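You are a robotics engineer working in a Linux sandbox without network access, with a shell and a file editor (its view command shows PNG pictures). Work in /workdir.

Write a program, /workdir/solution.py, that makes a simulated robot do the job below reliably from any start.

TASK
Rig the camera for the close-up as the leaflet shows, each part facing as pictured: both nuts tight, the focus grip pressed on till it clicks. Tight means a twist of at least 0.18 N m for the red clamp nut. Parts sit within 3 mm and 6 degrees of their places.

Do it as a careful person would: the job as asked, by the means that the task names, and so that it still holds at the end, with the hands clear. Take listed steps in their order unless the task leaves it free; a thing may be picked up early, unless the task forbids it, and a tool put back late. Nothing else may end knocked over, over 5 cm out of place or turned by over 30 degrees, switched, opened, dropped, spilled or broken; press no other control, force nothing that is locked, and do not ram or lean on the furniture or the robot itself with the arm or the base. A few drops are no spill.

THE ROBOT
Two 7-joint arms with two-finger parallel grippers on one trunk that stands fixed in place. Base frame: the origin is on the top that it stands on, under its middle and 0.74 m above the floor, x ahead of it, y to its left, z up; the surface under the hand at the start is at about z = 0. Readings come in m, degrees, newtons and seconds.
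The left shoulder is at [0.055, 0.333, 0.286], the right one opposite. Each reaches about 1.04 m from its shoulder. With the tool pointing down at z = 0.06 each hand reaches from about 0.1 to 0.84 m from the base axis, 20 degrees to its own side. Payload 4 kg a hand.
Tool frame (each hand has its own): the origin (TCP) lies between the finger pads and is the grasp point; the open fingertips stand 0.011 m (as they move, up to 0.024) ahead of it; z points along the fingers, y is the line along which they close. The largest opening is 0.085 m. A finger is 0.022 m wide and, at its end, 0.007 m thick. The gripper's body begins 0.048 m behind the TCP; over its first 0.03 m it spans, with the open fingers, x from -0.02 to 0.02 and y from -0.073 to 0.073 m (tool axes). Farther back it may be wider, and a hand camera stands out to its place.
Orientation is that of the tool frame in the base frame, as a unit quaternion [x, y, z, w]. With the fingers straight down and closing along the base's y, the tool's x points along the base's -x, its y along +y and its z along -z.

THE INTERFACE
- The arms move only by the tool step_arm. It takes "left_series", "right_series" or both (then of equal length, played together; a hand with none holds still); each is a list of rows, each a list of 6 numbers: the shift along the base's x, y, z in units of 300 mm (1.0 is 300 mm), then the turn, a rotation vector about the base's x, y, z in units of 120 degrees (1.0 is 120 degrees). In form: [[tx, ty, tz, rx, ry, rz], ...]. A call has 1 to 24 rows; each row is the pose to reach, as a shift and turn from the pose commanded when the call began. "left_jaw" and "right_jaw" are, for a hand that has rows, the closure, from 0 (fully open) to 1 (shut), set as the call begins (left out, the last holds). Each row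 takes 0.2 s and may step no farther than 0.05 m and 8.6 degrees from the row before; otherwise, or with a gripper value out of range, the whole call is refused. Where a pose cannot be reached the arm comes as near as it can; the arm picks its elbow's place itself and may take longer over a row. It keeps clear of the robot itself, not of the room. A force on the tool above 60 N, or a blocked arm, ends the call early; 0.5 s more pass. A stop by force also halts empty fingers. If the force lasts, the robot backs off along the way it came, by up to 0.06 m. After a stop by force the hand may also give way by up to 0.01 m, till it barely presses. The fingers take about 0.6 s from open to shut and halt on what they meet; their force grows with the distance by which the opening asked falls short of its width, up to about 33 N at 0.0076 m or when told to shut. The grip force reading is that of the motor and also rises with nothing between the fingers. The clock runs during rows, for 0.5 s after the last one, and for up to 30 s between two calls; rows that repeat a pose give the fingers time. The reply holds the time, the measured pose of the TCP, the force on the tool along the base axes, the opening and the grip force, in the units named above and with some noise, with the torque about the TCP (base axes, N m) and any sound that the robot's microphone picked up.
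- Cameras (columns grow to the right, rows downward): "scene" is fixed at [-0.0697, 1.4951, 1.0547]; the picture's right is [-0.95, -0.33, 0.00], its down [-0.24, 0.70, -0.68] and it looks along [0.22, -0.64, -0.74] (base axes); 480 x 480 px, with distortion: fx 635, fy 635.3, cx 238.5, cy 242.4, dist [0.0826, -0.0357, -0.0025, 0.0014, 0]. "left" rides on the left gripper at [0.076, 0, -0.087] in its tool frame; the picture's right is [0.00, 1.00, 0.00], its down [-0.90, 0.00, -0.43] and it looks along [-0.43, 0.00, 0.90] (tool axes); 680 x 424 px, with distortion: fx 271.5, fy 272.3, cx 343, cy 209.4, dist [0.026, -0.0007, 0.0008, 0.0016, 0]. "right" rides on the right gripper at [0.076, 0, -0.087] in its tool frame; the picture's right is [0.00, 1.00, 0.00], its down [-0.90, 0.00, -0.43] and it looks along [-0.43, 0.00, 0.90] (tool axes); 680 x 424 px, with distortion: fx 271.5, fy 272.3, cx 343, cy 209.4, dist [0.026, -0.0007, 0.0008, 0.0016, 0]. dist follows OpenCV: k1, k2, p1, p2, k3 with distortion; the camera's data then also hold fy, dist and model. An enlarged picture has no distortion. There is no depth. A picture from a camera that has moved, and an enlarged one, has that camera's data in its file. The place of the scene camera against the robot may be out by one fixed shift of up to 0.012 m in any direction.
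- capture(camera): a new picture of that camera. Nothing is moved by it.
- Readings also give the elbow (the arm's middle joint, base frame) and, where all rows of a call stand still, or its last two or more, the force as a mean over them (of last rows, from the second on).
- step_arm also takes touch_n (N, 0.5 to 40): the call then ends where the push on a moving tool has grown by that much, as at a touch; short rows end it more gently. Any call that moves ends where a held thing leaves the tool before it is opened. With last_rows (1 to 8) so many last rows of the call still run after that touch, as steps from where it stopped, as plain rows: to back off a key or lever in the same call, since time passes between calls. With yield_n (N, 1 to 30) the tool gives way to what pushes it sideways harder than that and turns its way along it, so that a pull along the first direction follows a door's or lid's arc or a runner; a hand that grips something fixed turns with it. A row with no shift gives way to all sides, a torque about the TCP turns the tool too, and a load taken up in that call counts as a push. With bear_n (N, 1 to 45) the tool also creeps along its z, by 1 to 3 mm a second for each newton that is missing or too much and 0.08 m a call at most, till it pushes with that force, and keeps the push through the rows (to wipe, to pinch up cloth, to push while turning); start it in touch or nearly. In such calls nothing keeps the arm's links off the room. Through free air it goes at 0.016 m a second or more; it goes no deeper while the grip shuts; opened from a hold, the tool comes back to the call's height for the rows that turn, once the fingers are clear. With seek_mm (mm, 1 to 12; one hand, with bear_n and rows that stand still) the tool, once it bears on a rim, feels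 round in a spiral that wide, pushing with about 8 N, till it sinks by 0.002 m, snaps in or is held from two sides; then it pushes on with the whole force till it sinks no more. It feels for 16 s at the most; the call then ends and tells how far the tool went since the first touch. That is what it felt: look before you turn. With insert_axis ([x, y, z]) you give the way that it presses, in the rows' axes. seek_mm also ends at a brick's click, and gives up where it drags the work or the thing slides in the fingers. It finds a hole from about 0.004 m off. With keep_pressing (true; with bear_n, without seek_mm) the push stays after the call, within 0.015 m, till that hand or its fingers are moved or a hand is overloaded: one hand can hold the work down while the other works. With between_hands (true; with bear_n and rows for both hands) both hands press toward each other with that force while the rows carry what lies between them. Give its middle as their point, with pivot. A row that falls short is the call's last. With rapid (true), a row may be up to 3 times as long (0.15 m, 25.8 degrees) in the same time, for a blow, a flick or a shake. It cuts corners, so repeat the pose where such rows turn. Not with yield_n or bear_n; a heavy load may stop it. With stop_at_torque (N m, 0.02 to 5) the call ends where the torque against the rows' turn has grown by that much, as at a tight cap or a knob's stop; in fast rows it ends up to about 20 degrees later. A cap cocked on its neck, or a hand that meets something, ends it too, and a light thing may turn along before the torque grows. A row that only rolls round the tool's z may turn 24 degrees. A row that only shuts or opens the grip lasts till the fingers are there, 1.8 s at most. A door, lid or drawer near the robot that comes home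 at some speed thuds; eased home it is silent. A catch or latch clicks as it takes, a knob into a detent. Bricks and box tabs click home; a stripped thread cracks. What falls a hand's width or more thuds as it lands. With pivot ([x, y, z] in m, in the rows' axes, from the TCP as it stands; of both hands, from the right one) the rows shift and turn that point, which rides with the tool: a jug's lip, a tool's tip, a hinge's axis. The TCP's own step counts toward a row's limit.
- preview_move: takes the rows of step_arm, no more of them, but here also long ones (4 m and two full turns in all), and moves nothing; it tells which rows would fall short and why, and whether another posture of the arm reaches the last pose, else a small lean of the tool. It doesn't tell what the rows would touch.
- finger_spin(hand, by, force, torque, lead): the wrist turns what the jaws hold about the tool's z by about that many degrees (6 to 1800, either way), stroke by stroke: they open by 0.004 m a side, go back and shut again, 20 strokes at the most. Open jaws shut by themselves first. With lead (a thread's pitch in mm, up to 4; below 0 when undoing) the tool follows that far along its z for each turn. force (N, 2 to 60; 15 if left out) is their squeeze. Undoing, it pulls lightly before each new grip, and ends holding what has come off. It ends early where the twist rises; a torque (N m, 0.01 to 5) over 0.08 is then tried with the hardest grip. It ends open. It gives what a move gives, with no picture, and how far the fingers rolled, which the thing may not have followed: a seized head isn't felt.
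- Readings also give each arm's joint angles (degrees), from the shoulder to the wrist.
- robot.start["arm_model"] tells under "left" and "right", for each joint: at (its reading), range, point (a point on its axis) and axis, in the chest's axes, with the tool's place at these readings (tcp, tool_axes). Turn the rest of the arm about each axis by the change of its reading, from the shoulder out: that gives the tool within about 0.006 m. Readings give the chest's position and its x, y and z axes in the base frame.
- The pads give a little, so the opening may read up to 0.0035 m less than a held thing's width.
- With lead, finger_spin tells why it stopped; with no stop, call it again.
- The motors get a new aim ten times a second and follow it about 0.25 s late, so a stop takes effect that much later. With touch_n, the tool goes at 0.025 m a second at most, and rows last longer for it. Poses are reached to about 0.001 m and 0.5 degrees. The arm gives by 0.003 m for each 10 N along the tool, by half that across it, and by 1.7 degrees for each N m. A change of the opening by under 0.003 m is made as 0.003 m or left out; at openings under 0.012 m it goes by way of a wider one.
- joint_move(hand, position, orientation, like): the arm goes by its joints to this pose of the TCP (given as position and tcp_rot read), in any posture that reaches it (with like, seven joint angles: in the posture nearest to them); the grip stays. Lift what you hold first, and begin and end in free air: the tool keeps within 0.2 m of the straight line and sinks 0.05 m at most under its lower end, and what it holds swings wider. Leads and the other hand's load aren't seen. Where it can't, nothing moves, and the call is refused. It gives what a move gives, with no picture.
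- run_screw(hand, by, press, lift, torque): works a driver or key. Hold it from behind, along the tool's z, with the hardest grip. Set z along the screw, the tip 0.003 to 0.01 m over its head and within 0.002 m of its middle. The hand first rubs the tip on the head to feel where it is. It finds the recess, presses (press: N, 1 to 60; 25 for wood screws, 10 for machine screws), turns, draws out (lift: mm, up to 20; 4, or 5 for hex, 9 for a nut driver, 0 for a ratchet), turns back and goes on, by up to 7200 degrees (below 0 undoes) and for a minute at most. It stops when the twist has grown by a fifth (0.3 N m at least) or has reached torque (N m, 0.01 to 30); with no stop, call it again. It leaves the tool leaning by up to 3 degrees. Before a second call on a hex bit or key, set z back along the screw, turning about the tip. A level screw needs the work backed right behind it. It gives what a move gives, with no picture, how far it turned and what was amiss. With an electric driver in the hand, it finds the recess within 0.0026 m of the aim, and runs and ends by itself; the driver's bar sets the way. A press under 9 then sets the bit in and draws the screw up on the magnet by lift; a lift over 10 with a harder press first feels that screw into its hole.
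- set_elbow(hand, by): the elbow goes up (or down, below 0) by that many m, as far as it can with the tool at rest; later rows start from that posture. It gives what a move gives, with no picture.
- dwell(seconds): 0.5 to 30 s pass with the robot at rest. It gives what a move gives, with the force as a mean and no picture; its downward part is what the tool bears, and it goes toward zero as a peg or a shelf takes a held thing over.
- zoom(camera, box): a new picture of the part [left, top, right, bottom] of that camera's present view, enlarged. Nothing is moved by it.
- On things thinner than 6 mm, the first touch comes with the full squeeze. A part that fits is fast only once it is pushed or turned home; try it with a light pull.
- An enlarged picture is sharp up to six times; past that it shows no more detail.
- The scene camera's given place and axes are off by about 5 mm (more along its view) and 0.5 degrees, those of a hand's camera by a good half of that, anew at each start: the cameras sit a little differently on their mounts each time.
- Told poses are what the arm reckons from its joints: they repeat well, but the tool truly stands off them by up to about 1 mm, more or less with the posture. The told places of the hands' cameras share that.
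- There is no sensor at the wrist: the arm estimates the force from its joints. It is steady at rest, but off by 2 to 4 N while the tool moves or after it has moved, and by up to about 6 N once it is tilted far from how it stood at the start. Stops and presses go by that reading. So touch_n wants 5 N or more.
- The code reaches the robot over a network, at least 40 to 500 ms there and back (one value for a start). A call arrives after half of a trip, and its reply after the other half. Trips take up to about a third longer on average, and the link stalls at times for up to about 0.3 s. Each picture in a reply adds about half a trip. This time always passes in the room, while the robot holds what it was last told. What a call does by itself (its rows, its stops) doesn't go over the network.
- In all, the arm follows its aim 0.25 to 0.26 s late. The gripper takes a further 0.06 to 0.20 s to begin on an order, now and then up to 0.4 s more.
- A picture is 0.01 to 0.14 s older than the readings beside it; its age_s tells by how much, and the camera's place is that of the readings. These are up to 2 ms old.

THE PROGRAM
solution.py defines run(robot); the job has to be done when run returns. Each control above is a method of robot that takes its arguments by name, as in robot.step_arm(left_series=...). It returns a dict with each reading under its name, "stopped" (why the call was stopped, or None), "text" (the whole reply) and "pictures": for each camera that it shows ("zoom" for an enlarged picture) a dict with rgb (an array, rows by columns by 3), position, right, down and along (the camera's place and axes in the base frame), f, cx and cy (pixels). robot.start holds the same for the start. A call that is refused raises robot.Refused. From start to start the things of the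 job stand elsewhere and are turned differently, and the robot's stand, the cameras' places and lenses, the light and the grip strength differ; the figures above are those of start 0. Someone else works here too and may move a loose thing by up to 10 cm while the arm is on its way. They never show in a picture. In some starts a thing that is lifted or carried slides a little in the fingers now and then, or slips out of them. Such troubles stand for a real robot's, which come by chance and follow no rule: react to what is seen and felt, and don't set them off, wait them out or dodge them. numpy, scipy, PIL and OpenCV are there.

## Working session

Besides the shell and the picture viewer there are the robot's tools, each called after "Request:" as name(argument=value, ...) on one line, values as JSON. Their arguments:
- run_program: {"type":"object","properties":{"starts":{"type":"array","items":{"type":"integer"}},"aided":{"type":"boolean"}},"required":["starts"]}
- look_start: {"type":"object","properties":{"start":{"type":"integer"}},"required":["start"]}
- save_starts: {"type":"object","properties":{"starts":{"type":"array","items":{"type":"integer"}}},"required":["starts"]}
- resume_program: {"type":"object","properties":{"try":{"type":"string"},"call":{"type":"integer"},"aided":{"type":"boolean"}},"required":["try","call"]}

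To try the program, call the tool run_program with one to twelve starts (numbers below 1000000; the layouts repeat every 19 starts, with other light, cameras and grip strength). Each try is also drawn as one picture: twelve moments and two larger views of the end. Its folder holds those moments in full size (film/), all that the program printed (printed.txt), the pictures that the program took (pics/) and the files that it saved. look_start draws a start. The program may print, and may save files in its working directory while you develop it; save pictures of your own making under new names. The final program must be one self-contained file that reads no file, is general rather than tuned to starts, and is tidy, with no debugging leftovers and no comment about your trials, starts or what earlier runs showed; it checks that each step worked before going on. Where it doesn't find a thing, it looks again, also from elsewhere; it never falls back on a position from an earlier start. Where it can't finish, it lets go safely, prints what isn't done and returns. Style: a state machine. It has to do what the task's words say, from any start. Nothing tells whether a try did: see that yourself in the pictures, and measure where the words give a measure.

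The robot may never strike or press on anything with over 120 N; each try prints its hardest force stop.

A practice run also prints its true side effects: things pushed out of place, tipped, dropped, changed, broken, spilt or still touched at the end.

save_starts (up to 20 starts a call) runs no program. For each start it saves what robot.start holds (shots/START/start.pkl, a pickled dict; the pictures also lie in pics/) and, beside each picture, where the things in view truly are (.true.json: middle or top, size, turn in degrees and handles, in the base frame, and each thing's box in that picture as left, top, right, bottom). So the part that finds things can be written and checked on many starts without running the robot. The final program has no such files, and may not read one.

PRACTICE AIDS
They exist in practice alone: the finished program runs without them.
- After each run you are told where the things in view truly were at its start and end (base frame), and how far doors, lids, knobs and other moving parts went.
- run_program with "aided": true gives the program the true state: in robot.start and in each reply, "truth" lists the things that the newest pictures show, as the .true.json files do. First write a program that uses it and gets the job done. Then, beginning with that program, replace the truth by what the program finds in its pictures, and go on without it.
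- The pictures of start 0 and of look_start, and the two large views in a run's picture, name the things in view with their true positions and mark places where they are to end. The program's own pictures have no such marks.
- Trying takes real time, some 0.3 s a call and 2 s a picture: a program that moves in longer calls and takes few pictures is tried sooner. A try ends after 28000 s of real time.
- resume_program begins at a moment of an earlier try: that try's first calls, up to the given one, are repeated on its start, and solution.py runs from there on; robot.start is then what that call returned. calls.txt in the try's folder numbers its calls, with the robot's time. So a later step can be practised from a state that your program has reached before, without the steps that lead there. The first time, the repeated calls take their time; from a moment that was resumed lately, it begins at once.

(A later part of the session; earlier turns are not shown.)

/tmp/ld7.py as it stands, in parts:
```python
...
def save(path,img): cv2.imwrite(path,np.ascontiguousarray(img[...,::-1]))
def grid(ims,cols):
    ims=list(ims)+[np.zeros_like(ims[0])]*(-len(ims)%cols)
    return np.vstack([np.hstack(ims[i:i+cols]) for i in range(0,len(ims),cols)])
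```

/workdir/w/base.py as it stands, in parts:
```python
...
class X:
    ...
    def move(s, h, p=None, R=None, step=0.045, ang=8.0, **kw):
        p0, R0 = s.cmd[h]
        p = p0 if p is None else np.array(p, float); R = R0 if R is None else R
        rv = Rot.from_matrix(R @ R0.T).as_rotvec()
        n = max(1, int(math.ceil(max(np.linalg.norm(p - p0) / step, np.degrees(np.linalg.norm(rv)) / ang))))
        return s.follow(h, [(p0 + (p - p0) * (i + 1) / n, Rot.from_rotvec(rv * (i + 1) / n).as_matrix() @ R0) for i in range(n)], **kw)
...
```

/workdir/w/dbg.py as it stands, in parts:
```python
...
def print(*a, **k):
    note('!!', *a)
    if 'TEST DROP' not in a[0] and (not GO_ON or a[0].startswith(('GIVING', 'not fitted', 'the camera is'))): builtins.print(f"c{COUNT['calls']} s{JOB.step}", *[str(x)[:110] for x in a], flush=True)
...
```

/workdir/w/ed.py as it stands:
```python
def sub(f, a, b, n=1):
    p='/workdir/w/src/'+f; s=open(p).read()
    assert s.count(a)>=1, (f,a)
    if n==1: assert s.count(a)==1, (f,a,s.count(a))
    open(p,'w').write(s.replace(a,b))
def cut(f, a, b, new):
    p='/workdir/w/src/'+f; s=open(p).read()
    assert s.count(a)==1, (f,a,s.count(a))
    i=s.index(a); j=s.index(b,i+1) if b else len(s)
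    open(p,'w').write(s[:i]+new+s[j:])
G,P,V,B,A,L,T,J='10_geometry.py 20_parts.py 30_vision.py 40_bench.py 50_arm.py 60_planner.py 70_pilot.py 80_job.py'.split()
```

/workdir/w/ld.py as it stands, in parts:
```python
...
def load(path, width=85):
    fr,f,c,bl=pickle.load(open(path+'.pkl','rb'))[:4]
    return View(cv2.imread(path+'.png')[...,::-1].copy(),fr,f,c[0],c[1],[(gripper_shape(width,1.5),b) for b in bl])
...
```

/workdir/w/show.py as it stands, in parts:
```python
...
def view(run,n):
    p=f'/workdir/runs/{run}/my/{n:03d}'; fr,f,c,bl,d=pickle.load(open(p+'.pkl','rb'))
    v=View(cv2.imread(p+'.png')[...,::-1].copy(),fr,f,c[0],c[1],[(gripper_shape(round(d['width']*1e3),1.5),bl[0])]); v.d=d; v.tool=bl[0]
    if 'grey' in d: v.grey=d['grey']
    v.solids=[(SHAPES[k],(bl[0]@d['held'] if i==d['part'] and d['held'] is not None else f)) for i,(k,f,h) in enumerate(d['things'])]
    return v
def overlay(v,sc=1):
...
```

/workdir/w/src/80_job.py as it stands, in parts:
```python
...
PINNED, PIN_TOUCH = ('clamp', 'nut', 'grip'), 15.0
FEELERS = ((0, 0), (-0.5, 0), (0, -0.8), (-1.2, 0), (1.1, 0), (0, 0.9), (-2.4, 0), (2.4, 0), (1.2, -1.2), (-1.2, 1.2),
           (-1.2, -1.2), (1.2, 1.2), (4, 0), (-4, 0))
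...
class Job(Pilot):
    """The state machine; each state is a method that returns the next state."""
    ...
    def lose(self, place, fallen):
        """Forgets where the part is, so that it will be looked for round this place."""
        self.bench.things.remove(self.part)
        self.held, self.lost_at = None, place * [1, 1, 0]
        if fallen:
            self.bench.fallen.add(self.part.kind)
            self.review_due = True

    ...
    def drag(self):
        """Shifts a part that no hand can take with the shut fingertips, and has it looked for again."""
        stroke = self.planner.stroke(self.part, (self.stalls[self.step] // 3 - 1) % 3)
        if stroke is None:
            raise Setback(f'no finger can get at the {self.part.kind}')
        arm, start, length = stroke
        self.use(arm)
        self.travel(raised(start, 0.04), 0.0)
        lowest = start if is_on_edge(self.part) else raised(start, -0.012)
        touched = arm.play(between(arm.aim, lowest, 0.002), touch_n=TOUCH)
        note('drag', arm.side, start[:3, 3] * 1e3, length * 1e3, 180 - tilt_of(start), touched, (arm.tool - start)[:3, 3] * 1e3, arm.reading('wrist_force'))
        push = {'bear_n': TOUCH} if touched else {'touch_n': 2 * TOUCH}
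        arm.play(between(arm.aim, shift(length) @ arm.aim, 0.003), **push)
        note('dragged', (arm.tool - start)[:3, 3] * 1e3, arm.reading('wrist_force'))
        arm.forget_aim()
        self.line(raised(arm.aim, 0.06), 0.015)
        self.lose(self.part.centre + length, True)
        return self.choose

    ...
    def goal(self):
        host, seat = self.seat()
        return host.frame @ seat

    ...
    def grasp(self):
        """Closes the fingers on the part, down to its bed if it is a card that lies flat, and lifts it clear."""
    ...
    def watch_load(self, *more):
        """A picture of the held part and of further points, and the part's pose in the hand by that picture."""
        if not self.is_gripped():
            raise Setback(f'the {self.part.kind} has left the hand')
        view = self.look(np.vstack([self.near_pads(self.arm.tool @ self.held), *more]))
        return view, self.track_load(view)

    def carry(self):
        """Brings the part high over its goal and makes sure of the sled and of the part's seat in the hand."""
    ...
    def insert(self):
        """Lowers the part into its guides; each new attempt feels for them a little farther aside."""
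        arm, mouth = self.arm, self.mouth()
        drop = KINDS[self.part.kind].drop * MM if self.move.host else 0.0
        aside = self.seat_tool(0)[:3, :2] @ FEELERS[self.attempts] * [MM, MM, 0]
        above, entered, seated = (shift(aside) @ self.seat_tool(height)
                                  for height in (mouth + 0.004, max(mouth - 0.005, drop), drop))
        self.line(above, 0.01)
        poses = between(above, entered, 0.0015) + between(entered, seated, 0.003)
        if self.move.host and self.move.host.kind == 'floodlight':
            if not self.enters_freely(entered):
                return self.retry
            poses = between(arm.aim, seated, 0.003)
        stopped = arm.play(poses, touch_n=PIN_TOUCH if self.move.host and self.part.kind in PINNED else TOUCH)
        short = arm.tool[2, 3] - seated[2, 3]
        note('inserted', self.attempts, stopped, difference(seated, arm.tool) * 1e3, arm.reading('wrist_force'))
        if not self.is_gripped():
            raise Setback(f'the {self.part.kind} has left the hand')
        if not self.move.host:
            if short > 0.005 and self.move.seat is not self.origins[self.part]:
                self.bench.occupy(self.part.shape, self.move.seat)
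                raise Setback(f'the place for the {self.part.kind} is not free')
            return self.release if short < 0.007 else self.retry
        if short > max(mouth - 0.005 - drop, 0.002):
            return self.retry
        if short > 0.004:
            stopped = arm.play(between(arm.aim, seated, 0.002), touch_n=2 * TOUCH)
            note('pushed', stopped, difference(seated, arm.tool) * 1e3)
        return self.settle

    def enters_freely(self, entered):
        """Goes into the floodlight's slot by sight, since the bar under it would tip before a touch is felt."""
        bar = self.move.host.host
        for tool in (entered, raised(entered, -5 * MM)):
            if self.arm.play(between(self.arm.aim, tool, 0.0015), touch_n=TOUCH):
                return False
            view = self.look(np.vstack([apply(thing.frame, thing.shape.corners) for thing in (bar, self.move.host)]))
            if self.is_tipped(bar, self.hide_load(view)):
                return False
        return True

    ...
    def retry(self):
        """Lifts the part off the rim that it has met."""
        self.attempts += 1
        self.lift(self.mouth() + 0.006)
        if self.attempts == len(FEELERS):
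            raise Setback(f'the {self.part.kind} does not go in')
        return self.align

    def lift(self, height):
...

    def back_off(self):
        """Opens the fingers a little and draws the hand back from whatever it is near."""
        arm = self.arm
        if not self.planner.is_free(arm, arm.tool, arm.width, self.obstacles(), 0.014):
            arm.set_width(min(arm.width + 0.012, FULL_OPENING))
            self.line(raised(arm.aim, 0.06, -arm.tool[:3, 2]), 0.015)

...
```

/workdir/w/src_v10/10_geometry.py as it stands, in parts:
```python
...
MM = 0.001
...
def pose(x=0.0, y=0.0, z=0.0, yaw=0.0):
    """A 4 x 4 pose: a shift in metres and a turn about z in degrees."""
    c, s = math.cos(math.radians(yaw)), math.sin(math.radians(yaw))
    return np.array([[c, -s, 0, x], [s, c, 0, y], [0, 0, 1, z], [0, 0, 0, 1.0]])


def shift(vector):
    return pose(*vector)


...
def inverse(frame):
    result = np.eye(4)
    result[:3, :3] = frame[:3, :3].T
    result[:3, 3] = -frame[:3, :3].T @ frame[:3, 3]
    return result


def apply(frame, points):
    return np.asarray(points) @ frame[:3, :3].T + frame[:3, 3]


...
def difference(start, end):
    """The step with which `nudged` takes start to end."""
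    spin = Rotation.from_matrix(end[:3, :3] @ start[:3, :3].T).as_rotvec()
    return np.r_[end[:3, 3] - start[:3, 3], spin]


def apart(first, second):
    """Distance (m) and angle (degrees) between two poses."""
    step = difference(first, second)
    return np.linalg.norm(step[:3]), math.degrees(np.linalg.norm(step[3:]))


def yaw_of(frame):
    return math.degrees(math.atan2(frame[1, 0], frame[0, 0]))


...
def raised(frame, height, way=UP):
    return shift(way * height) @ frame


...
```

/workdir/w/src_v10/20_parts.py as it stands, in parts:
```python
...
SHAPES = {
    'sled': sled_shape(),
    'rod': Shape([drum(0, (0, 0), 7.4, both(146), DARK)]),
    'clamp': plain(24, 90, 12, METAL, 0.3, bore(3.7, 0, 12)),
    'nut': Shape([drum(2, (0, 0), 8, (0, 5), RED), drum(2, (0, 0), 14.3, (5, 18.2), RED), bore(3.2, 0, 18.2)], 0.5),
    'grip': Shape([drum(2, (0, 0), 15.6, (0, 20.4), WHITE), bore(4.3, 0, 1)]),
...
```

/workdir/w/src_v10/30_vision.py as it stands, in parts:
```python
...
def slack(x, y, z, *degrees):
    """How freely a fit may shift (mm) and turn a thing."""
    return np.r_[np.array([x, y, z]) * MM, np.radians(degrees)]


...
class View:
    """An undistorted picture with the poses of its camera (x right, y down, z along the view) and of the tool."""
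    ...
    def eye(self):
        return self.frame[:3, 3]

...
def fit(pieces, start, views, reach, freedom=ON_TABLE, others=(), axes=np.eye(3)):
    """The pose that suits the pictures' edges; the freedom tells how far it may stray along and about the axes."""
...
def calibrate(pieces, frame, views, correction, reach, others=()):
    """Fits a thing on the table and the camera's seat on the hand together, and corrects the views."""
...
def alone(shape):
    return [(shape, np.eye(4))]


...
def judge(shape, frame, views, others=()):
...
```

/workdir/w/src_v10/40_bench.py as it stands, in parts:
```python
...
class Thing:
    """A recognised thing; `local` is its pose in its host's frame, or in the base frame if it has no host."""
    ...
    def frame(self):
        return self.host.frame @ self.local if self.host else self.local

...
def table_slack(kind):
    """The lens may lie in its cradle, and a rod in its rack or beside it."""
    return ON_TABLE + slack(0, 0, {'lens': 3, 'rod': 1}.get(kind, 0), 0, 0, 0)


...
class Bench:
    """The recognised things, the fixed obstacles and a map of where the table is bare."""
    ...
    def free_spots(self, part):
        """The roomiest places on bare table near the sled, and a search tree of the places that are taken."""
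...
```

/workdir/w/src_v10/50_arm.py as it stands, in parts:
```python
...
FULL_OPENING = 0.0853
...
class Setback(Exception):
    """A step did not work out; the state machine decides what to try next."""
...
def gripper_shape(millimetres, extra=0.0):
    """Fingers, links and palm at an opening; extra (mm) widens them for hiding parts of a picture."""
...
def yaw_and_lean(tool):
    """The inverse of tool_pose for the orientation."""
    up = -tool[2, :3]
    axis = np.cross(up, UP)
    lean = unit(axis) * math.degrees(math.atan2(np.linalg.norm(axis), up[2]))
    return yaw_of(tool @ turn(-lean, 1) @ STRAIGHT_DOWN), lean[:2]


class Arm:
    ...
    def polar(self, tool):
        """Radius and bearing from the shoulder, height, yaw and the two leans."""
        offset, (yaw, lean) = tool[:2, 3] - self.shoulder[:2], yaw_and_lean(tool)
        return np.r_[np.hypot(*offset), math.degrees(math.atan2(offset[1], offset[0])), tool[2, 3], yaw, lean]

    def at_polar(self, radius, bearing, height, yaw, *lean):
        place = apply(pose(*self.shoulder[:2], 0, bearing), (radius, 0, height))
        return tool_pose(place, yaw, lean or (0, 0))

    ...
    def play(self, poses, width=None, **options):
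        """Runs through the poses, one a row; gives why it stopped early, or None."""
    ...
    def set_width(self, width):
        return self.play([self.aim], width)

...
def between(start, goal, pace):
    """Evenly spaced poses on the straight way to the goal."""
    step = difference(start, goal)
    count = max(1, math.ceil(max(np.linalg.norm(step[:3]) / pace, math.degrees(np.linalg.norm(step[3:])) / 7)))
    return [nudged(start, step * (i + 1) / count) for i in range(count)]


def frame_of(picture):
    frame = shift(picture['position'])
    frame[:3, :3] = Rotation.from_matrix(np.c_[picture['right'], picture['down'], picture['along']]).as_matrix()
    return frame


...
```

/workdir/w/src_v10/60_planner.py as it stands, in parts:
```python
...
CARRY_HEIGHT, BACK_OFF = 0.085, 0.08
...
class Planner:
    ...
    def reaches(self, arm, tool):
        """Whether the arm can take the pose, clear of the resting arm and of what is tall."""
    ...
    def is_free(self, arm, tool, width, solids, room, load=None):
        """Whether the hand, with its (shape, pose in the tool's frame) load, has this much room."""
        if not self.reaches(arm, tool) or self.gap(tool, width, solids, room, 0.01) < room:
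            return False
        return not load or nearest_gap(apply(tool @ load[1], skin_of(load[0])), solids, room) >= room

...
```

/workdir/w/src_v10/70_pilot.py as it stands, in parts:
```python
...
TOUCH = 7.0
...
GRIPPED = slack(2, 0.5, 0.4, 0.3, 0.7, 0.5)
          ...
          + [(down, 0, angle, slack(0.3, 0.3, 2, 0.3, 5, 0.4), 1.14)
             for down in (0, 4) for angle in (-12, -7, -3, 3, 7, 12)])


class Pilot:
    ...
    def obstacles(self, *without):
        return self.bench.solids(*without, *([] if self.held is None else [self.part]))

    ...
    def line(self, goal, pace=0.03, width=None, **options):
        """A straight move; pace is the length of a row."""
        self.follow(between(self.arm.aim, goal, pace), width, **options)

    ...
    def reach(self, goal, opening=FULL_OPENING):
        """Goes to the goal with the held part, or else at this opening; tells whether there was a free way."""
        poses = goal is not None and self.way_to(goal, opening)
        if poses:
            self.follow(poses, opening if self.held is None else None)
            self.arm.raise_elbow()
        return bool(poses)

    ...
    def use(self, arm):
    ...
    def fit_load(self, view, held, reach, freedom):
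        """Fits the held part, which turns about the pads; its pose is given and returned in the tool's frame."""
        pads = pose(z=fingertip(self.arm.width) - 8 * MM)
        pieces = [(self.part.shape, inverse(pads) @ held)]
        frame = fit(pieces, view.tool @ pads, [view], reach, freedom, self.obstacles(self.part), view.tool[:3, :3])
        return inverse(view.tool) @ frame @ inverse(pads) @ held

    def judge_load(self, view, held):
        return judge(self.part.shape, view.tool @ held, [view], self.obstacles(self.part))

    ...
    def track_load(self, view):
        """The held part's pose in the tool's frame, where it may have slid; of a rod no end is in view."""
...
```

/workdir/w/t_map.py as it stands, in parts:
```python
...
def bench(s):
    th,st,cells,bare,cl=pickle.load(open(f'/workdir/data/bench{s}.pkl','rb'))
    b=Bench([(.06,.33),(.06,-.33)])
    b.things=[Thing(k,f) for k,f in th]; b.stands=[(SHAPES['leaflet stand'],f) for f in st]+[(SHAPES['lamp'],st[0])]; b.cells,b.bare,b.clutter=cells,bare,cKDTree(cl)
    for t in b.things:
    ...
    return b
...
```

```bash
cd /workdir; sed -n 1,303p w/src/20_parts.py | grep -n -i -A14 "'lens'\|'camera':" | sed -n 1,150p; cat w/dbg.py
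```

```text
132:    'camera': camera_shape(),
133:    'lens': lens_shape(),
134-    'cartridge': footed(4.1, 24, 36, BLUE, 0.1),
135-    'battery': footed(21, 37, 50, YELLOW, 0.3),
136-    'hood': hood_shape(),
137-    'green': filter_shape(GREEN),
138-    'orange': filter_shape(ORANGE),
139-    'bar': bar_shape(),
140-    'floodlight': floodlight_shape(),
141-    'microphone': microphone_shape(),
142-    'monitor': plain(68, 22, 52, DARK, 1.6, box(both(30), (-11.05, -10), (5, 47), SCREEN), socket(11, 11)),
143-    'diffuser': footed(4.2, 44, 60, WHITE, 0.1),
144-    'card rack': card_rack_shape(),
145-    'rod rack': Shape([box(span(end, 92, 108.2), both(40.3), (0, 11.6), SLATE) for end in (-1, 1)]
146-                      + [box(both(92), both(5.9), (0, 4.2), SLATE)], 0.3),
147-    'leaflet': Shape([sloped((0, 3), (149, 152), 210, 262, WHITE)]),
--
220:    'camera': Kind(360, 0.35, (Hold(0, 58, 42, (-1, 0)), Hold(0, 58, 56, (-1, 0), 0.6), Hold(90, 70, 56, cost=2)),
221-                   guide=13, falls=(*SIDES, (0, -170, 0)),
222-                   clasps=clasps((0, 0, 36), 0, 58) + clasps((0, 0, 62), 70) + clasps((5, 0, 36), 0, 0, 71.8)),
223-    'hood': Kind(180, 0.45, (Hold(90, 48, 65), Hold(0, 76, 52, cost=0.4), Hold(90, 48, 45, cost=0.1)),
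224-                 guide=10, falls=(ON_FRONT, ON_LEFT, INVERTED), clasps=clasps((0, 0, 39), 48, 76, 78)),
225:    'lens': Kind(360, 0.35, (Hold(0, 48, -9, (2, 0)),), rest=24.7, guide=60, falls=(ON_FRONT, ON_BACK),
226-                 clasps=clasps((2, 0, 0), 0, 48) + clasps((0.45, 0, 0), 63.1)),
227-    'bar': Kind(180, 0.35, (Hold(90, 26, 3, (0, 27)), Hold(90, 26, 3, (0, -27))), guide=10, pitch=24,
228-                falls=(ON_FRONT, INVERTED), clasps=clasps((0, 45, 7), 26) + clasps((0, -45, 7), 26)),
229-    'floodlight': Kind(360, 0.3, (Hold(0, 54, 22, (1, 0)), Hold(90, 28, 26, cost=2)), guide=12, drop=6.5,
230-                       falls=(*SIDES, INVERTED), clasps=clasps((0, 0, 23), 0, 54, 46) + clasps((4.4, 21, 23), 36.8)
231-                       + clasps((4.4, -21, 23), 36.8)),
232-    'battery': Kind(180, 0.4, (Hold(0, 37, 35), Hold(90, 21, 30, cost=1)),
233-                    guide=31, falls=(ON_FRONT, ON_LEFT), clasps=clasps((0, 0, 25), 21, 37, 50)),
234-    'microphone': Kind(360, 0.38, (Hold(0, 24, 9),), guide=12, drop=0.4,
235-                       falls=(ON_LEFT, ON_RIGHT, (0, 44, 0), (0, -48, 0)),
236-                       clasps=clasps((2, 0, 29), 64) + clasps((6, 0, 29), 0, 24) + clasps((0, 0, 9), 24.2, 24.2)
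237-                       + clasps((3, 0, 20.5), 0, 0, 41)),
238-    'monitor': Kind(360, 0.45, (Hold(0, 22, 28), Hold(90, 68, 28, cost=0.6)), guide=12, drop=6.5,
239-                    falls=(*SIDES, INVERTED), clasps=clasps((0, 0, 26), 68, 22, 52)),
--
278:    if kind in ('rod', 'lens'):
279-        spins = [(0, tilt - 90, 0) for tilt in tilts]
280-    else:
281-        counts = np.maximum(np.round(period * np.sin(np.radians(tilts)) / step), 1)
282-        spins = [pose(yaw=period * i / count)[:3, 1] * tilt
283-                 for tilt, count in zip(tilts, counts) for i in np.arange(count)]
284-    poses = [lying(kind, spin) for spin in spins]
285-    return [raised(at, lift) for at in poses for lift in np.arange(0, STOREY, 0.011)
286-            if apply(at, shape.middle)[2] + lift < 0.066]
287-
288-
289-# The leaflet's steps in their order: the part, what it sits on, and where in that thing's frame.
290-# The bar's outer parts are aimed a little outward, since rubbing on a tenon's outer side tips the bar.
291-LEAFLET = [
292-    ('rod', 'sled', (0, 30, 29.8)), ('rod', 'sled', (0, -30, 29.8)),
--
296:    ('lens', 'camera', (66.9, 0, 37.6)),
297-    ('cartridge', 'camera', (-0.55, 0, 55.8)), ('battery', 'camera', (-20, 0, 41.8)),
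298-    ('hood', 'sled', (80, 0, 37.8)),
299-    ('orange', 'hood', (-12, 0, 13)), ('green', 'hood', (12, 0, 13)),
300-    ('bar', 'camera', (21, 0, 71.8)),
301-    ('microphone', 'bar', (0, 0, 14)), ('floodlight', 'bar', (0, 60.3, 14)), ('monitor', 'bar', (0, -60.3, 14)),
302-    ('diffuser', 'floodlight', (16.6, 0, 7)),
303-]


# ---- development harness (not part of the final program)
import os, pickle, time, re, traceback, resource, builtins
np.set_printoptions(precision=1, suppress=True, linewidth=200)
JOB = None
START = int(re.findall(r'start(\d+)', os.getcwd())[-1])
COUNT = dict(calls=0, looks=0)
def brief(t): return ' | '.join(l for l in t.split('\n') if not re.match(r'(left_|right_|chest|time_s)', l) and 'joints allow' not in l)
def note(*a):
    def f(v):
        if isinstance(v, Verdict): return f'[e{v.edges:.2f} c{v.colours:.2f} x{v.extent:.1f} s{v.score:.2f}]'
        if isinstance(v, (float, np.floating)): return f'{v:.3f}' if abs(v) > .1 else f'{v:.4f}'
        if isinstance(v, tuple): return '(' + ' '.join(f(x) for x in v) + ')'
        if isinstance(v, str): return brief(v)
        return re.sub(r'\s+', ' ', str(v))
    with open('notes.txt', 'a') as o: builtins.print(f"  c{COUNT['calls']} v{COUNT['looks']}", *map(f, a), file=o)
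def print(*a, **k):
    note('!!', *a)
    if 'TEST DROP' not in a[0] and (not GO_ON or a[0].startswith(('GIVING', 'not fitted', 'the camera is'))): builtins.print(f"c{COUNT['calls']} s{JOB.step}", *[str(x)[:110] for x in a], flush=True)
_call = Link.call
def call(self, name, **k):
    r = _call(self, name, **k); COUNT['calls'] += 1
    with open('log.txt', 'a') as f:
        sd = JOB.arm.side
        f.write(f"{COUNT['calls']} t={self.reply['time_s']} {STATE[0]} {name} { {a: (len(b) if 'series' in a else round(b, 2) if isinstance(b, float) else b) for a, b in k.items()} } p={self.reply[sd+'_position']} F={self.reply[sd+'_wrist_force']} w={self.reply[sd+'_grip_width']} q={self.reply[sd+'_joint angles']} {brief(r['text']) if name != 'zoom' else ''}\n")
    if self.reply['time_s'] > CAP: raise RuntimeError('time cap')
    if 'heard' in r['text']: note('HEARD', STATE[0], r['text'])
    return r
Link.call = call
_look = Pilot.look
def look(self, *a, **k):
    v = _look(self, *a, **k); COUNT['looks'] += 1
    os.makedirs('my', exist_ok=True); n = f"my/{COUNT['looks']:03d}"
    cv2.imwrite(n + '.png', v.rgb[..., ::-1])
    th = self.bench.things
    pickle.dump((v.frame, v.f, v.centre, [v.tool], dict(grey=v.grey, width=self.arm.width, side=self.arm.side, corr=self.arm.correction, held=self.held,
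        part=th.index(self.part) if self.part in th else None, things=[(t.kind, t.frame, th.index(t.host) if t.host in th else None) for t in th],
        stands=[f for _, f in self.bench.stands], fallen=set(self.bench.fallen), state=STATE[0], step=self.step, truth=self.link.reply.get('truth'))), open(n + '.pkl', 'wb'))
    return v
Pilot.look = look
STATE = ['']
def traced(name):
    f = getattr(Job, name)
    def g(self):
        STATE[0] = name
        if name == 'inspect':
            m = self.move
            note(f"== t={self.link.reply['time_s']:.0f} step {self.step} {m.part.kind} {m.arm.side} l{180-tilt_of(m.part.frame@m.grasp.tool):.0f}/{180-tilt_of(m.goal@m.grasp.tool):.0f} tilt {tilt_of(m.part.frame):.0f}/{tilt_of(m.goal):.0f} w{m.grasp.width*1e3:.0f} open {m.entry.opening*1e3:.0f}/{m.exit.opening*1e3:.0f} cost {m.cost:.1f} {'' if m.host else 'STAGE'}")
        return f(self)
    g.__name__ = name
    setattr(Job, name, g)
_carry = Job.carry
def carry(self):
    where = DROPS.get(START, {}).get(self.step)
    if where and self.move.host:
        where = where.pop(0)
        goal = self.seat_tool(max(self.mouth() + 0.02, self.bench.top_of(self.bench.sled, self.part) + 0.015 - self.move.goal[2, 3] - self.part.shape.low[2]))
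        poses = self.planner.route(self.arm, self.arm.aim, goal, self.arm.width, self.obstacles(), self.load())
        n = min(where, len(poses))
        self.follow(poses[:n])
        self.arm.play(poses[n:n + 1] or [self.arm.aim], min(self.arm.width + 0.008, FULL_OPENING))
        self.arm.set_width(0)
        raise Setback('TEST DROP of the ' + self.part.kind)
    return _carry(self)
Job.carry = carry
_finish = Job.finish
def finish(self):
    if GO_ON and self.step is not None and LEAFLET[self.step][0] not in HOSTS and self.held is None:
        print('GIVING UP'); self.fitted[self.step] = Thing('nut', np.eye(4)); self.lost_at = None
        if not self.candidates() and self.bench.missing(LEAFLET[self.step][0]): self.bench.things.append(Thing(LEAFLET[self.step][0], pose(5, 5))); self.fitted[self.step] = self.bench.things[-1]
        return self.recover
    return _finish(self)
Job.finish = finish
for n in ('survey', 'choose', 'search', 'look_round', 'inspect', 'grasp', 'carry', 'align', 'insert', 'settle', 'retry', 'tighten', 'press', 'release', 'verify', 'examine', 'recover', 'review', 'drag', 'scrutinize', 'finish'):
    if hasattr(Job, n): traced(n)
_cal = Pilot.calibrate_on
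def cal(self, thing, *a):
    _cal(self, thing, *a); note('calibrated', self.arm.side, thing.kind, difference(np.eye(4), self.arm.correction) * 1e3, thing.frame[:3, 3] * 1e3, yaw_of(thing.frame))
Pilot.calibrate_on = cal
def run(robot):
    global JOB
    JOB = Job(robot)
    for s in range(len(LEAFLET)):
        if START in STEPS and s not in STEPS[START]: JOB.fitted[s] = Thing('nut', np.eye(4))
    t = time.process_time()
    try: JOB.run()
    except Exception: note(traceback.format_exc()); builtins.print(traceback.format_exc()[-200:])
    builtins.print('END', JOB.link.reply['time_s'], COUNT, 'cpu', round(time.process_time() - t), 'MB', resource.getrusage(resource.RUSAGE_SELF).ru_maxrss // 1024)
STEPS, DROPS, GO_ON, CAP = {}, {}, False, 1e9
```

```bash
cd /workdir; cat w/fake.py; cat w/show.py; sed -n '/^def camera_shape/,/^def hood_shape/p' w/src/20_parts.py; cat w/build.sh; ls runs/033_start131/pics | grep png | cut -d_ -f1 | sort -n | head -30 | tr '\n' ' '; head -50 runs/033_start131/calls.txt | tr '\n' ';'
```

```text
exec(open('/workdir/w/t_plan.py').read().split("for s in map(int")[0])
exec(open('/workdir/w/show.py').read().split("if __name__")[0].split('\n',1)[1])
LOG=[]
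def note(*a): LOG.append(a)
def fv(v): return f'e{v.edges:.2f} c{v.colours:.2f} x{v.extent:.1f} s{v.score:.2f}'
def job(run,n):
    """A Job as it stood at view n of a run."""
    v=view(run,n); s=int(run.split('start')[1])%19
    j=Job(Rob(s)); b0=bench(s); b=j.bench
    b.cells,b.bare,b.clutter=b0.cells,b0.bare,b0.clutter
    T=[Thing(k,f) for k,f,h in v.d['things']]
    for _ in range(4):
        for t,(k,f,h) in zip(T,v.d['things']):
            if h is not None: t.put(f,T[h])
    b.things=T; b.stands=[(SHAPES['leaflet stand'],f) for f in v.d['stands'][:2]]+[(SHAPES['lamp'],f) for f in v.d['stands'][:1]]; b.fallen=set(v.d.get('fallen',()))
    j.part=T[v.d['part']] if v.d['part'] is not None else None; j.held=v.d['held']; j.step=v.d['step']
    j.planner.rests={a:j.rest_pose(a) for a in j.arms}
    for a in j.arms: setpose(a,j.planner.rests[a])
    j.arm=j.arms[v.d['side']=='right']; setpose(j.arm,v.tool); j.link.reply[j.arm.side+'_grip_width']=v.d['width']; j.v=v
    return j
def views(run,*ns):
    out=[view(run,n) for n in ns]
    for v in out: v.blockers+=Bench([(.06,.33),(.06,-.33)]).robot
    return out
exec(open('/workdir/w/ld.py').read())
def view(run,n):
    p=f'/workdir/runs/{run}/my/{n:03d}'; fr,f,c,bl,d=pickle.load(open(p+'.pkl','rb'))
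    v=View(cv2.imread(p+'.png')[...,::-1].copy(),fr,f,c[0],c[1],[(gripper_shape(round(d['width']*1e3),1.5),bl[0])]); v.d=d; v.tool=bl[0]
    if 'grey' in d: v.grey=d['grey']
    v.solids=[(SHAPES[k],(bl[0]@d['held'] if i==d['part'] and d['held'] is not None else f)) for i,(k,f,h) in enumerate(d['things'])]
    return v
def overlay(v,sc=1):
    img=cv2.resize(v.rgb,(680*sc,424*sc)) if tuple(v.size)!=(680*sc,424*sc) else v.rgb.copy()
    k=img.shape[1]/v.size[0]
    allS=v.solids+[(gripper_shape(round(v.d['width']*1e3)),v.tool)]
    for i,(sh,fr) in enumerate(allS):
        px=np.linalg.norm(apply(fr,sh.middle)-v.eye)/v.f
        p,_=sh.outline(apply(inverse(fr),v.eye),max(5*px,sh.radius/200)); p=apply(fr,p); p=p[v.inside(v.project(p))]
        p=p[~hidden(v.eye,p,allS[:i]+allS[i+1:])]
        for q in v.project(p):
            x,y=int(round((q[0]+.5)*k-.5)),int(round((q[1]+.5)*k-.5))
            img[y:y+2,x:x+2]=(255,0,255) if i==v.d['part'] else (0,255,255) if i==len(allS)-1 else (0,255,0)
    return img
if __name__=='__main__':
    raw=sys.argv[1]=='-r'; a=sys.argv[1+raw:]; ims=[]
    for x in a:
        if not x.isdigit(): run=x; continue
        v=view(run,int(x)); im=cv2.resize(v.rgb,(680,424)) if raw else overlay(v)
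        cv2.putText(im,f"{run[:3]}/{run[9:]} v{x} {v.d['state']}",(4,14),0,.5,(255,255,0)); ims.append(im)
    save('/workdir/w/a.png',grid(ims,2 if len(ims)<5 else 3))
def camera_shape():
    solids = [box(both(35), both(29), (0, 71.8), DARK), opening((-31.1, -8.9), both(19.1), 71.8),
              opening((-3.2, 2.1), both(12.6), 71.8), *tenon((14.9, 27.1), both(12.1), (71.8, 81)),
              box((35, 46.1), both(29.1), (8.6, 12.6), METAL), box((-28, 8), (-29.05, -28), (45, 65), SCREEN),
              socket(41.4, 17.2)]
    for side in (-1, 1):
        solids += [box((35, 46.1), span(side, 25.6, 29.1), (12.6, 50), METAL),
                   box((39.8, 46.1), span(side, 19.6, 25.6), (12.6, 50), METAL)]
    return Shape(solids, 0.9)


def floodlight_shape():
    solids = [box(both(14), both(27), (0, 46), TEAL), box((14, 22.8), both(27), (0, 7), TEAL), socket(11, 11)]
    for side in (-1, 1):
        solids += [box((14, 22.8), span(side, 22.6, 27), (7, 46), TEAL),
                   box((19.2, 22.8), span(side, 19, 22.6), (7, 46), TEAL)]
    return Shape(solids, 0.7)


def lens_shape():
    rings = [(25, -31.1, -28, METAL), (19.1, -28, -20, CHROME), (24, -20, 24, DARK), (24, 24, 27.2, YELLOW),
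             (24, 27.2, 32, DARK)]
    return Shape([drum(0, (0, 0), radius, (a, b), tint, sides=32) for radius, a, b, tint in rings])


def hood_shape():
#!/bin/bash
# usage: build.sh [extra files...]
cd /workdir
cat w/src/*.py "$@" > solution.py
python3 -c "import ast;ast.parse(open('solution.py').read())"
000 000 000 008 010 013 015 018 024 026 029 031 035 038 040 043 045 049 052 054 059 065 066 069 073 076 079 081 083 088 1 1.1 s step_arm;2 4.0 s step_arm;3 5.2 s step_arm;4 10.0 s step_arm;5 13.2 s step_arm;6 13.5 s zoom;7 16.7 s step_arm;8 17.0 s zoom;9 19.5 s step_arm;10 19.8 s zoom;11 22.1 s step_arm;12 22.4 s zoom;13 26.1 s step_arm;14 26.3 s zoom;15 34.3 s step_arm;16 37.6 s step_arm;17 40.4 s step_arm;18 40.6 s zoom;19 42.9 s step_arm;20 43.2 s zoom;21 45.6 s step_arm;22 45.8 s zoom;23 48.8 s step_arm;24 49.0 s zoom;25 54.1 s step_arm;26 55.9 s step_arm;27 56.1 s zoom;28 59.7 s step_arm;29 60.0 s zoom;30 63.3 s step_arm;31 63.5 s zoom;32 67.0 s step_arm;33 67.4 s zoom;34 70.5 s step_arm;35 70.8 s zoom;36 75.7 s step_arm;37 77.5 s step_arm;38 77.8 s zoom;39 112.5 s step_arm;40 112.7 s zoom;41 116.3 s step_arm;42 116.5 s zoom;43 118.5 s step_arm;44 122.3 s step_arm;45 123.5 s step_arm;46 123.8 s zoom;47 125.5 s step_arm;48 130.5 s step_arm;49 132.6 s step_arm;50 132.9 s zoom;
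```

```bash
cd /workdir; cat w/ld.py; sed -n 1,40p w/t_plan.py; cat > w/fin.py <<'E'
exec(open('/workdir/w/fake.py').read())
import json
def told():
    v=view('032_start119',1); assert v.d['side']=='left'
    return inverse(v.tool)@v.frame@inverse(v.d['corr'])
TOLD=told()
def pic(run,n,corr=np.eye(4),width=0.0853):
    p=glob.glob(f'/workdir/runs/{run}/pics/{n:03d}_*.png')[0]; d=json.load(open(p[:-3]+'json'))
    tool=frame_of(d)@inverse(TOLD)
    v=View(cv2.imread(p)[...,::-1].copy(),tool@TOLD@corr,d['f'],d['cx'],d['cy'],[(gripper_shape(round(width*1e3),1.5),tool)],tool)
    v.blockers+=Bench([(.06,.33),(.06,-.33)]).robot; v.d=dict(width=width,part=-1)
    return v
E
cat > /tmp/t1.py <<'E'
import glob
exec(open('/workdir/w/fin.py').read())
np.set_printoptions(precision=2,suppress=True,linewidth=200)
run='033_start131'
ns=sorted(int(f.split('/')[-1].split('_')[0]) for f in glob.glob(f'runs/{run}/pics/*zoom.png'))
for n in ns:
    if n<60 or 300<n<412:
        v=pic(run,n); print(n,v.tool[:3,3]*1e3,np.round(yaw_and_lean(v.tool)[0],1),yaw_and_lean(v.tool)[1],v.f)
E
python3 /tmp/t1.py
```

```text
import re
import glob, pickle, json, os, sys, time
src=''.join(open(f).read() for f in sorted(glob.glob('/workdir/w/src/*.py')))
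exec(compile(src,'/tmp/all.py','exec')); open('/tmp/all.py','w').write(src)
np.set_printoptions(precision=3,suppress=True,linewidth=170)
def load(path, width=85):
    fr,f,c,bl=pickle.load(open(path+'.pkl','rb'))[:4]
    return View(cv2.imread(path+'.png')[...,::-1].copy(),fr,f,c[0],c[1],[(gripper_shape(width,1.5),b) for b in bl])
def survey(s): return [load(p[:-4]) for p in sorted(glob.glob(f'/workdir/data/{s}/s*.png'))]+[load(f'/workdir/data/{s}/leaf')]
NAMES={'camera sled':'sled','carbon rod':'rod','rod clamp':'clamp','film camera':'camera','macro lens':'lens','filter hood':'hood','orange lens filter':'orange','green lens filter':'green','memory cartridge':'cartridge','camera battery':'battery','accessory bar':'bar','little monitor':'monitor','camera microphone':'microphone','camera floodlight':'floodlight','white diffuser':'diffuser'}
def truth(s):
    out=[]
    for f in glob.glob(f'/workdir/shots/{s}/pics/*.true.json'):
        for t in json.load(open(f))['things']:
            n=NAMES.get(t['name'])
            if not n: continue
            sh=SHAPES[n]; fr=pose(*t['centre'],t['yaw'])@shift(-sh.middle)
            if n not in('rod','lens'): fr[2,3]=0.004 if n in('green','orange','diffuser','cartridge') else 0
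            if not any(m==n and np.linalg.norm(g[:3,3]-fr[:3,3])<.005 for m,g in out): out.append((n,fr))
    return out
def draw(img,v,shape,fr,col=(0,255,0),sc=1):
    p,_=shape.outline(apply(inverse(fr),v.eye),shape.radius/60)
    for q in v.project(apply(fr,p)):
        x,y=int(round((q[0]+.5)*sc-.5)),int(round((q[1]+.5)*sc-.5))
        if 0<=x<img.shape[1] and 0<=y<img.shape[0]: img[y,x]=col
    return img
def save(path,img): cv2.imwrite(path,np.ascontiguousarray(img[...,::-1]))
def grid(ims,cols):
    ims=list(ims)+[np.zeros_like(ims[0])]*(-len(ims)%cols)
    return np.vstack([np.hstack(ims[i:i+cols]) for i in range(0,len(ims),cols)])
exec(open('/workdir/w/t_map.py').read().split("if __name__")[0])
class Rob:
    def __init__(s,n): s.start=pickle.load(open(f'/workdir/shots/{n}/start.pkl','rb'))
def park(arm,y):
    az=100 if arm.side=='left' else math.degrees(math.asin(np.clip((y-0.62+0.33)/0.27,-0.87,0.77)))
    return arm.at_polar(0.3 if arm.side=='left' else .27,az,.36,az+180)
def setpose(arm,t):
    arm.link.reply={**arm.link.reply,arm.side+'_position':t[:3,3],arm.side+'_tcp_rot':Rotation.from_matrix(t[:3,:3]).as_quat(),arm.side+'_joint angles':(arm.posture(t) or [np.zeros(7)])[0]}; arm.aim=t
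for s in map(int,sys.argv[1:]):
    b=bench(s); link=Link(Rob(s)); arms=[Arm(link,'left'),Arm(link,'right')]
    for a in arms: setpose(a,park(a,b.sled.frame[1,3]))
    P=Planner(b,arms); out=[]; t0=time.time(); last=arms[0]
    for kind,hk,at in LEAFLET:
        for rep in range(4):
            parts=[t for t in b.all_of(kind) if t.host is None]
            if not parts: out.append(f'{kind}:MISSING'); break
            host=b.all_of(hk)[0]; seat=shift(np.array(at)*MM)
            ms=[m for m in (P.plan(p,host,seat) for p in parts) if m]
            if not ms: ms=[m for m in (P.clearing(p,host,seat) for p in parts) if m]
            if not ms:
                out.append(f'{kind}:NOPLAN({len(P.fittings(parts[0],host,seat))})'); parts[0].put(host.frame@seat,host); break
            m=min(ms,key=lambda m:m.cost); fl=''
            if m.arm is not last:
                if not P.route(last,last.aim,P.rests[last],.085,b.solids()): fl+=' NOPARK'
                setpose(last,P.rests[last]); last=m.arm
            tool=m.part.frame@m.grasp.tool
            if not P.route(m.arm,m.arm.aim,raised(tool,BACK_OFF,m.entry.way),m.entry.opening,b.solids()): fl+=' NOROUTE1'
            setpose(m.arm,raised(raised(tool,m.entry.straight),BACK_OFF,m.entry.way))
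            hov=raised(m.goal@m.grasp.tool,m.exit.straight+KINDS[kind].drop*MM)
            if not P.route(m.arm,m.arm.aim,hov,m.grasp.width,b.solids(m.part),(m.part.shape,inverse(m.grasp.tool))): fl+=' NOROUTE2'
            setpose(m.arm,raised(m.goal@m.grasp.tool,BACK_OFF,m.exit.way))
            if m.cost>.9 or fl or not m.host: out.append(f"{m.part.kind}:{m.arm.side[0]}{'' if m.host else ' STAGE'} l{180-tilt_of(m.part.frame@m.grasp.tool):.0f} w{m.grasp.width*1e3:.0f} c{m.cost:.1f} q{m.arm.posture(tool)[0][6]:.0f}{fl}")
            m.part.put(m.goal,m.host)
            if m.host: break
    print(s,f'{time.time()-t0:.0f}s',' | '.join(out),flush=True)
8 [209.88 589.64 370.32] -119.9 [ 0.2  -0.16] 276.0
10 [509.52 645.94 370.04] -144.9 [-0.04 11.86] 276.0
13 [354.51 382.83 370.04] -170.4 [-0.18  0.27] 276.0
15 [609.1  311.24 370.26] 177.7 [-0.14 11.95] 276.0
18 [307.39 157.77 369.83] 144.9 [-0.13 -0.1 ] 276.0
24 [519.02   8.82 370.17] 145.0 [ 0.22 15.05] 276.0
26 [ 450.26 -227.69  370.68] 125.1 [ 0.11 25.  ] 276.0
29 [228.   -86.57 370.25] 111.9 [-0.01 -0.04] 276.0
31 [422.47  61.73 361.  ] 179.8 [-0.32 30.32] 276.0
35 [353.18  61.29 124.5 ] 2.5 [-0.17  0.22] 456.4
38 [353.57  61.03 124.1 ] 92.5 [-0.18 -0.  ] 397.7
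40 [354.05  61.14 124.12] -177.5 [-0.15 -0.01] 452.8
43 [353.75  61.7  124.06] -87.6 [-0.2  -0.05] 397.7
45 [354.11  61.71 233.52] -132.6 [0.22 0.06] 480.1
49 [354.1   60.68 234.28] 47.6 [ 0.07 -0.14] 478.2
52 [453.99  60.73 123.27] -180.0 [ 0.07 -0.2 ] 414.6
54 [453.83  58.57 113.93] 90.1 [-0.12  0.28] 317.8
59 [452.75  58.73  34.1 ] 90.2 [ 0.14 -0.15] 286.5
308 [370.4  -73.58 158.47] -7.1 [-0.1  -0.05] 708.8
310 [ 131.83 -160.62  108.72] -0.4 [-0.09 -0.02] 1049.2
314 [ 131.28 -160.19   29.77] 0.1 [-0.08 -0.05] 857.9
318 [302.05  43.43 111.81] -90.3 [ 0.17 -0.31] 857.9
319 [302.04  43.29 111.94] -90.3 [ 0.15 -0.33] 383.5
322 [301.81  41.75  78.  ] -90.3 [ 0.17 -0.3 ] 510.4
327 [302.91  40.41  77.73] -89.8 [ 0.16 -0.32] 510.6
332 [302.78  41.69  77.61] -89.5 [ 0.07 -4.21] 512.6
337 [301.82  42.95  65.58] -89.6 [-0.2  -8.62] 866.0
340 [301.48  43.76 140.12] -89.5 [ 0.15 -8.38] 696.7
345 [301.67  41.1  134.75] -89.9 [-0.03  0.26] 696.4
347 [186.02 263.07 146.59] 171.0 [  0.18 -15.14] 642.3
349 [149.74 210.57 128.77] 81.5 [ -0.07 -36.04] 553.8
353 [156.14 257.36  64.59] 81.4 [ -0.08 -36.05] 423.5
357 [370.37 116.2  146.78] -90.3 [  0.2  -36.66] 423.5
358 [370.41 116.2  146.77] -90.4 [  0.2  -36.65] 320.4
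361 [368.99 114.13 122.42] -89.9 [  0.24 -36.57] 348.3
367 [368.87 114.31 122.2 ] -90.0 [ -0.15 -36.16] 351.5
372 [369.53 114.05 121.9 ] -90.1 [ -0.17 -36.51] 350.4
375 [369.32 115.12 104.59] -90.1 [ -0.19 -36.36] 423.5
378 [369.23 162.21 168.95] -90.0 [ -0.23 -36.39] 444.6
380 [370.12 103.95 189.62] 179.9 [-0.01 -0.32] 533.4
382 [180.42 430.46 131.56] -108.5 [  0.08 -15.12] 780.7
384 [222.69 386.48 104.46] 161.5 [ -0.11 -36.09] 692.3
388 [178.31 401.38  40.5 ] 161.5 [ -0.07 -36.06] 557.1
391 [369.28  37.14 177.39] 90.2 [ -0.12 -35.19] 551.9
392 [369.43  37.44 177.52] 90.3 [ -0.12 -35.2 ] 317.0
396 [370.53  38.26 160.29] 90.2 [ -0.15 -35.24] 417.3
400 [369.63  36.32 135.44] 90.0 [ -0.05 -35.57] 551.5
403 [369.97  37.73 160.38] 89.9 [ -0.03 -35.39] 415.9
407 [370.04  34.85 126.27] 90.2 [  0.32 -45.25] 587.9
410 [370.31  36.27 157.72] 90.3 [  0.26 -45.47] 423.4
```

```bash
cd /workdir; cp -r w/src w/src_v11; python3 - <<'E'
exec(open('/workdir/w/ed.py').read())
sub(T,"""             for down in (0, 4) for angle in (-12, -7, -3, 3, 7, 12)])
""","""             for down in (0, 4) for angle in (-12, -7, -3, 3, 7, 12)]
          + [(0, 0, angle, slack(2, 0.3, 2, 0.3, 6, 0.4), 1.3) for angle in (-44, -36, -28, -20, 20, 28, 36, 44)])
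""")
sub(J,"""        return view, self.track_load(view)

""","""        held = self.track_load(view)
        if self.has_turned(held):
            self.held = held
            raise Setback(f'the {self.part.kind} has turned in the hand')
        return view, held

    def has_turned(self, held):
        return apart(held, inverse(self.move.grasp.tool))[1] > 20

""")
sub(J,"""        self.line(above, 0.01)
        poses = between(above, entered, 0.0015) + between(entered, seated, 0.003)
        if self.move.host and self.move.host.kind == 'floodlight':
            if not self.enters_freely(entered):
                return self.retry
            poses = between(arm.aim, seated, 0.003)
""","""        host = self.move.host and self.move.host.kind
        way = self.flange_way(above) if host and self.part.kind == 'lens' else [above, entered]
        self.line(way[0], 0.01)
        poses = [at for ends in zip(way, way[1:]) for at in between(*ends, 0.0015)] + between(way[-1], seated, 0.003)
        if host == 'floodlight':
            if not self.enters_freely(entered):
                return self.retry
            poses = between(arm.aim, seated, 0.003)
""")
sub(J,"PIN_TOUCH if self.move.host and self.part.kind in PINNED","PIN_TOUCH if host and self.part.kind in PINNED")
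sub(J,"""        if not self.move.host:
            if short > 0.005""","""        if not host:
            if short > 0.005""")
sub(J,"""    def enters_freely(self, entered):
""","""    def flange_way(self, above):
        \"\"\"The lens passes the camera's top edge a little ahead of it, and is then drawn back over its slot.\"\"\"
        ahead, level = shift(self.move.goal[:3, 0] * 3 * MM), raised(above, -0.02)
        return [ahead @ above, ahead @ level, level]

    def enters_freely(self, entered):
""")
sub(J,"""        if self.attempts == len(FEELERS):
            raise Setback(f'the {self.part.kind} does not go in')
        return self.align
""","""        if self.attempts < len(FEELERS):
            return self.align
        if self.move.host:
            raise Setback(f'the {self.part.kind} does not go in')
        return self.put_away
""")
sub(J,"""            self.use(arm)
            if self.setbacks[self.step] % 2 == 0:
                self.rule_out""","""            self.use(arm)
            if self.has_turned(self.held):
                return self.put_away
            if self.setbacks[self.step] % 2 == 0:
                self.rule_out""")
sub(J,"""    def back_off(self):
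""","""    def put_away(self):
        \"\"\"Lays the held part on bare table as it hangs, to be looked for and taken anew.\"\"\"
        arm, shape = self.arm, self.part.shape
        self.line(raised(arm.aim, 0.03), 0.01)
        _, bearing, height, yaw, *lean = arm.polar(arm.aim)
        height = max(height - apply(arm.aim @ self.held, shape.corners)[:, 2].min(), 0.025) + 0.02
        for spot in self.bench.free_spots(self.part)[0]:
            radius, toward = arm.polar(pose(*spot))[:2]
            tool = arm.at_polar(radius, toward, height, yaw + toward - bearing, *lean)
            roomy = self.planner.is_free(arm, tool, arm.width + 0.012, self.obstacles(), 0.02, self.load())
            if roomy and self.planner.reaches(arm, raised(tool, -height)) and self.reach(tool):
                arm.play(between(arm.aim, raised(arm.aim, -height), 0.002), touch_n=TOUCH)
                arm.set_width(min(arm.width + 0.012, FULL_OPENING))
                self.lose(tool[:3, 3], True)
                self.line(raised(arm.aim, BACK_OFF, -arm.aim[:3, 2]), 0.015)
                return self.choose
        raise Setback(f'there is no place to lay the {self.part.kind}')

    def back_off(self):
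""")
E
cat > /tmp/t2.py <<'E'
import glob
exec(open('/workdir/w/fin.py').read())
np.set_printoptions(precision=2,suppress=True,linewidth=200)
def go(run,cal,see,grip,seq):
    vs=[pic(run,n) for n in cal]
    fr=pose(.37,.06,0,-90)
    fr,corr=calibrate(alone(SHAPES['sled']),fr,vs,np.eye(4),8*MM)
    fr,corr=calibrate(alone(SHAPES['sled']),fr,vs,corr,8*MM)
    print('sled',fr[:3,3]*1e3,yaw_of(fr),difference(np.eye(4),corr)*1e3)
    vs=[pic(run,n,corr) for n in see]
    L=fit(alone(SHAPES['lens']),pose(.172,.403,.0247,-18),vs,6*MM,table_slack('lens'))
    print('lens',L[:3,3]*1e3,yaw_of(L),fv(judge(SHAPES['lens'],L,vs)))
    for v in vs: print('  one view',fit(alone(SHAPES['lens']),L,[v],2*MM,table_slack('lens'))[:3,3]*1e3)
    j=Job(Rob(17)); j.part=Thing('lens',L); j.bench.things=[j.part]; j.link.reply={**j.link.reply,'left_grip_width':.047}
    v=pic(run,grip,corr,.047); h0=inverse(v.tool)@L; j.held=j.fit_load(v,h0,3*MM,GRIPPED)
    print('grip',fv(j.judge_load(v,j.held)),(j.held-h0)[:3,3]*1e3)
    ims=[]
    for n in seq:
        v=pic(run,n,corr,.047); t=time.time(); h=j.track_load(v)
        print(n,fv(j.judge_load(v,h)),(h-h0)[:3,3]*1e3,np.degrees(difference(h0,h)[3:]),'world',(v.tool@h)[:3,3]*1e3,f'{time.time()-t:.1f}s'); j.held=h
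        v.solids=[(SHAPES['lens'],v.tool@h)]; v.d['part']=0; ims.append(overlay(v))
    return ims
ims=go('033_start131',[8,10,13,15,18,24,26,29,31,35,38,40,43,45,49],[382,384],388,[391,396,400,403])
ns=sorted(int(f.split('/')[-1].split('_')[0]) for f in glob.glob(f'runs/031_start112/pics/*zoom.png'))
print([n for n in ns if n<52 or 418<n<470])
ims+=go('031_start112',ns[:15],[421,424],428,[n for n in ns if 428<n<452])[-2:]
save('/workdir/w/a.png',grid(ims,3))
E
python3 /tmp/t2.py
```

```text
sled [369.87  60.9    0.07] -89.88629606723141 [ 5.3   2.58 -2.55  1.95 -0.9  -1.64]
lens [171.84 403.13  25.43] -18.183864805346545 e0.83 c0.69 x2.0 s0.62
  one view [171.63 402.14  24.71]
  one view [171.59 403.52  25.27]
grip e0.91 c0.51 x1.0 s0.54 [-0.32 -0.28  0.12]
391 e0.94 c0.68 x1.0 s0.66 [-0.28 -0.3   0.1 ] [ 0.09 -0.73  0.3 ] world [369.16  43.88 162.3 ] 1.7s
396 e0.91 c0.65 x1.0 s0.63 [-0.29 -0.33  0.15] [ 0.09 -0.75  0.29] world [370.42  45.05 145.17] 1.5s
400 e0.95 c0.74 x1.0 s0.71 [ 0.14 -0.37  1.71] [ -0.08 -33.11   0.08] world [369.61  43.75 118.83] 1.8s
403 e0.93 c0.68 x1.0 s0.65 [ 0.13 -0.39  1.81] [ -0.09 -33.13   0.06] world [369.99  45.18 143.68] 1.6s
[7, 10, 12, 15, 17, 22, 25, 28, 30, 34, 37, 39, 42, 44, 48, 51, 419, 421, 424, 428, 431, 432, 435, 440, 443, 448, 451, 457, 460, 465, 468]
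sled [369.4   60.62  -0.02] -89.92664640479022 [-2.25  0.09 -0.97 -5.85  2.06 -1.06]
lens [171.65 403.2   25.72] -18.09891758295808 e0.81 c0.65 x2.0 s0.58
  one view [171.5  402.31  24.82]
  one view [170.99 404.    25.33]
grip e0.85 c0.48 x1.0 s0.50 [-0.29 -0.19 -0.07]
431 e0.90 c0.65 x1.0 s0.62 [-0.24 -0.19 -0.17] [ 0.09 -0.92  0.37] world [369.97  44.2  162.38] 1.7s
432 e0.79 c0.61 x1.0 s0.52 [-0.26 -0.23 -0.22] [ 0.09 -1.04  0.35] world [369.98  44.05 162.77] 1.1s
435 e0.87 c0.61 x1.0 s0.58 [-0.28 -0.26 -0.22] [ 0.11 -1.1   0.37] world [370.07  44.78 145.49] 1.5s
440 e0.31 c0.89 x1.0 s0.26 [ 0.41 -0.34 -1.14] [ 0.15 18.42  0.3 ] world [370.03  43.53  85.95] 1.6s
443 e0.58 c0.71 x1.0 s0.42 [-0.09 -0.36 -0.39] [0.12 8.61 0.3 ] world [369.95  45.55 142.99] 1.1s
448 e0.34 c0.85 x1.0 s0.28 [-0.12 -0.4  -0.6 ] [0.1  8.76 0.26] world [369.08  45.31  97.65] 1.5s
451 e0.62 c0.76 x1.0 s0.47 [-0.16 -0.47 -0.02] [0.1  8.7  0.23] world [370.26  45.81 145.1 ] 1.4s
```

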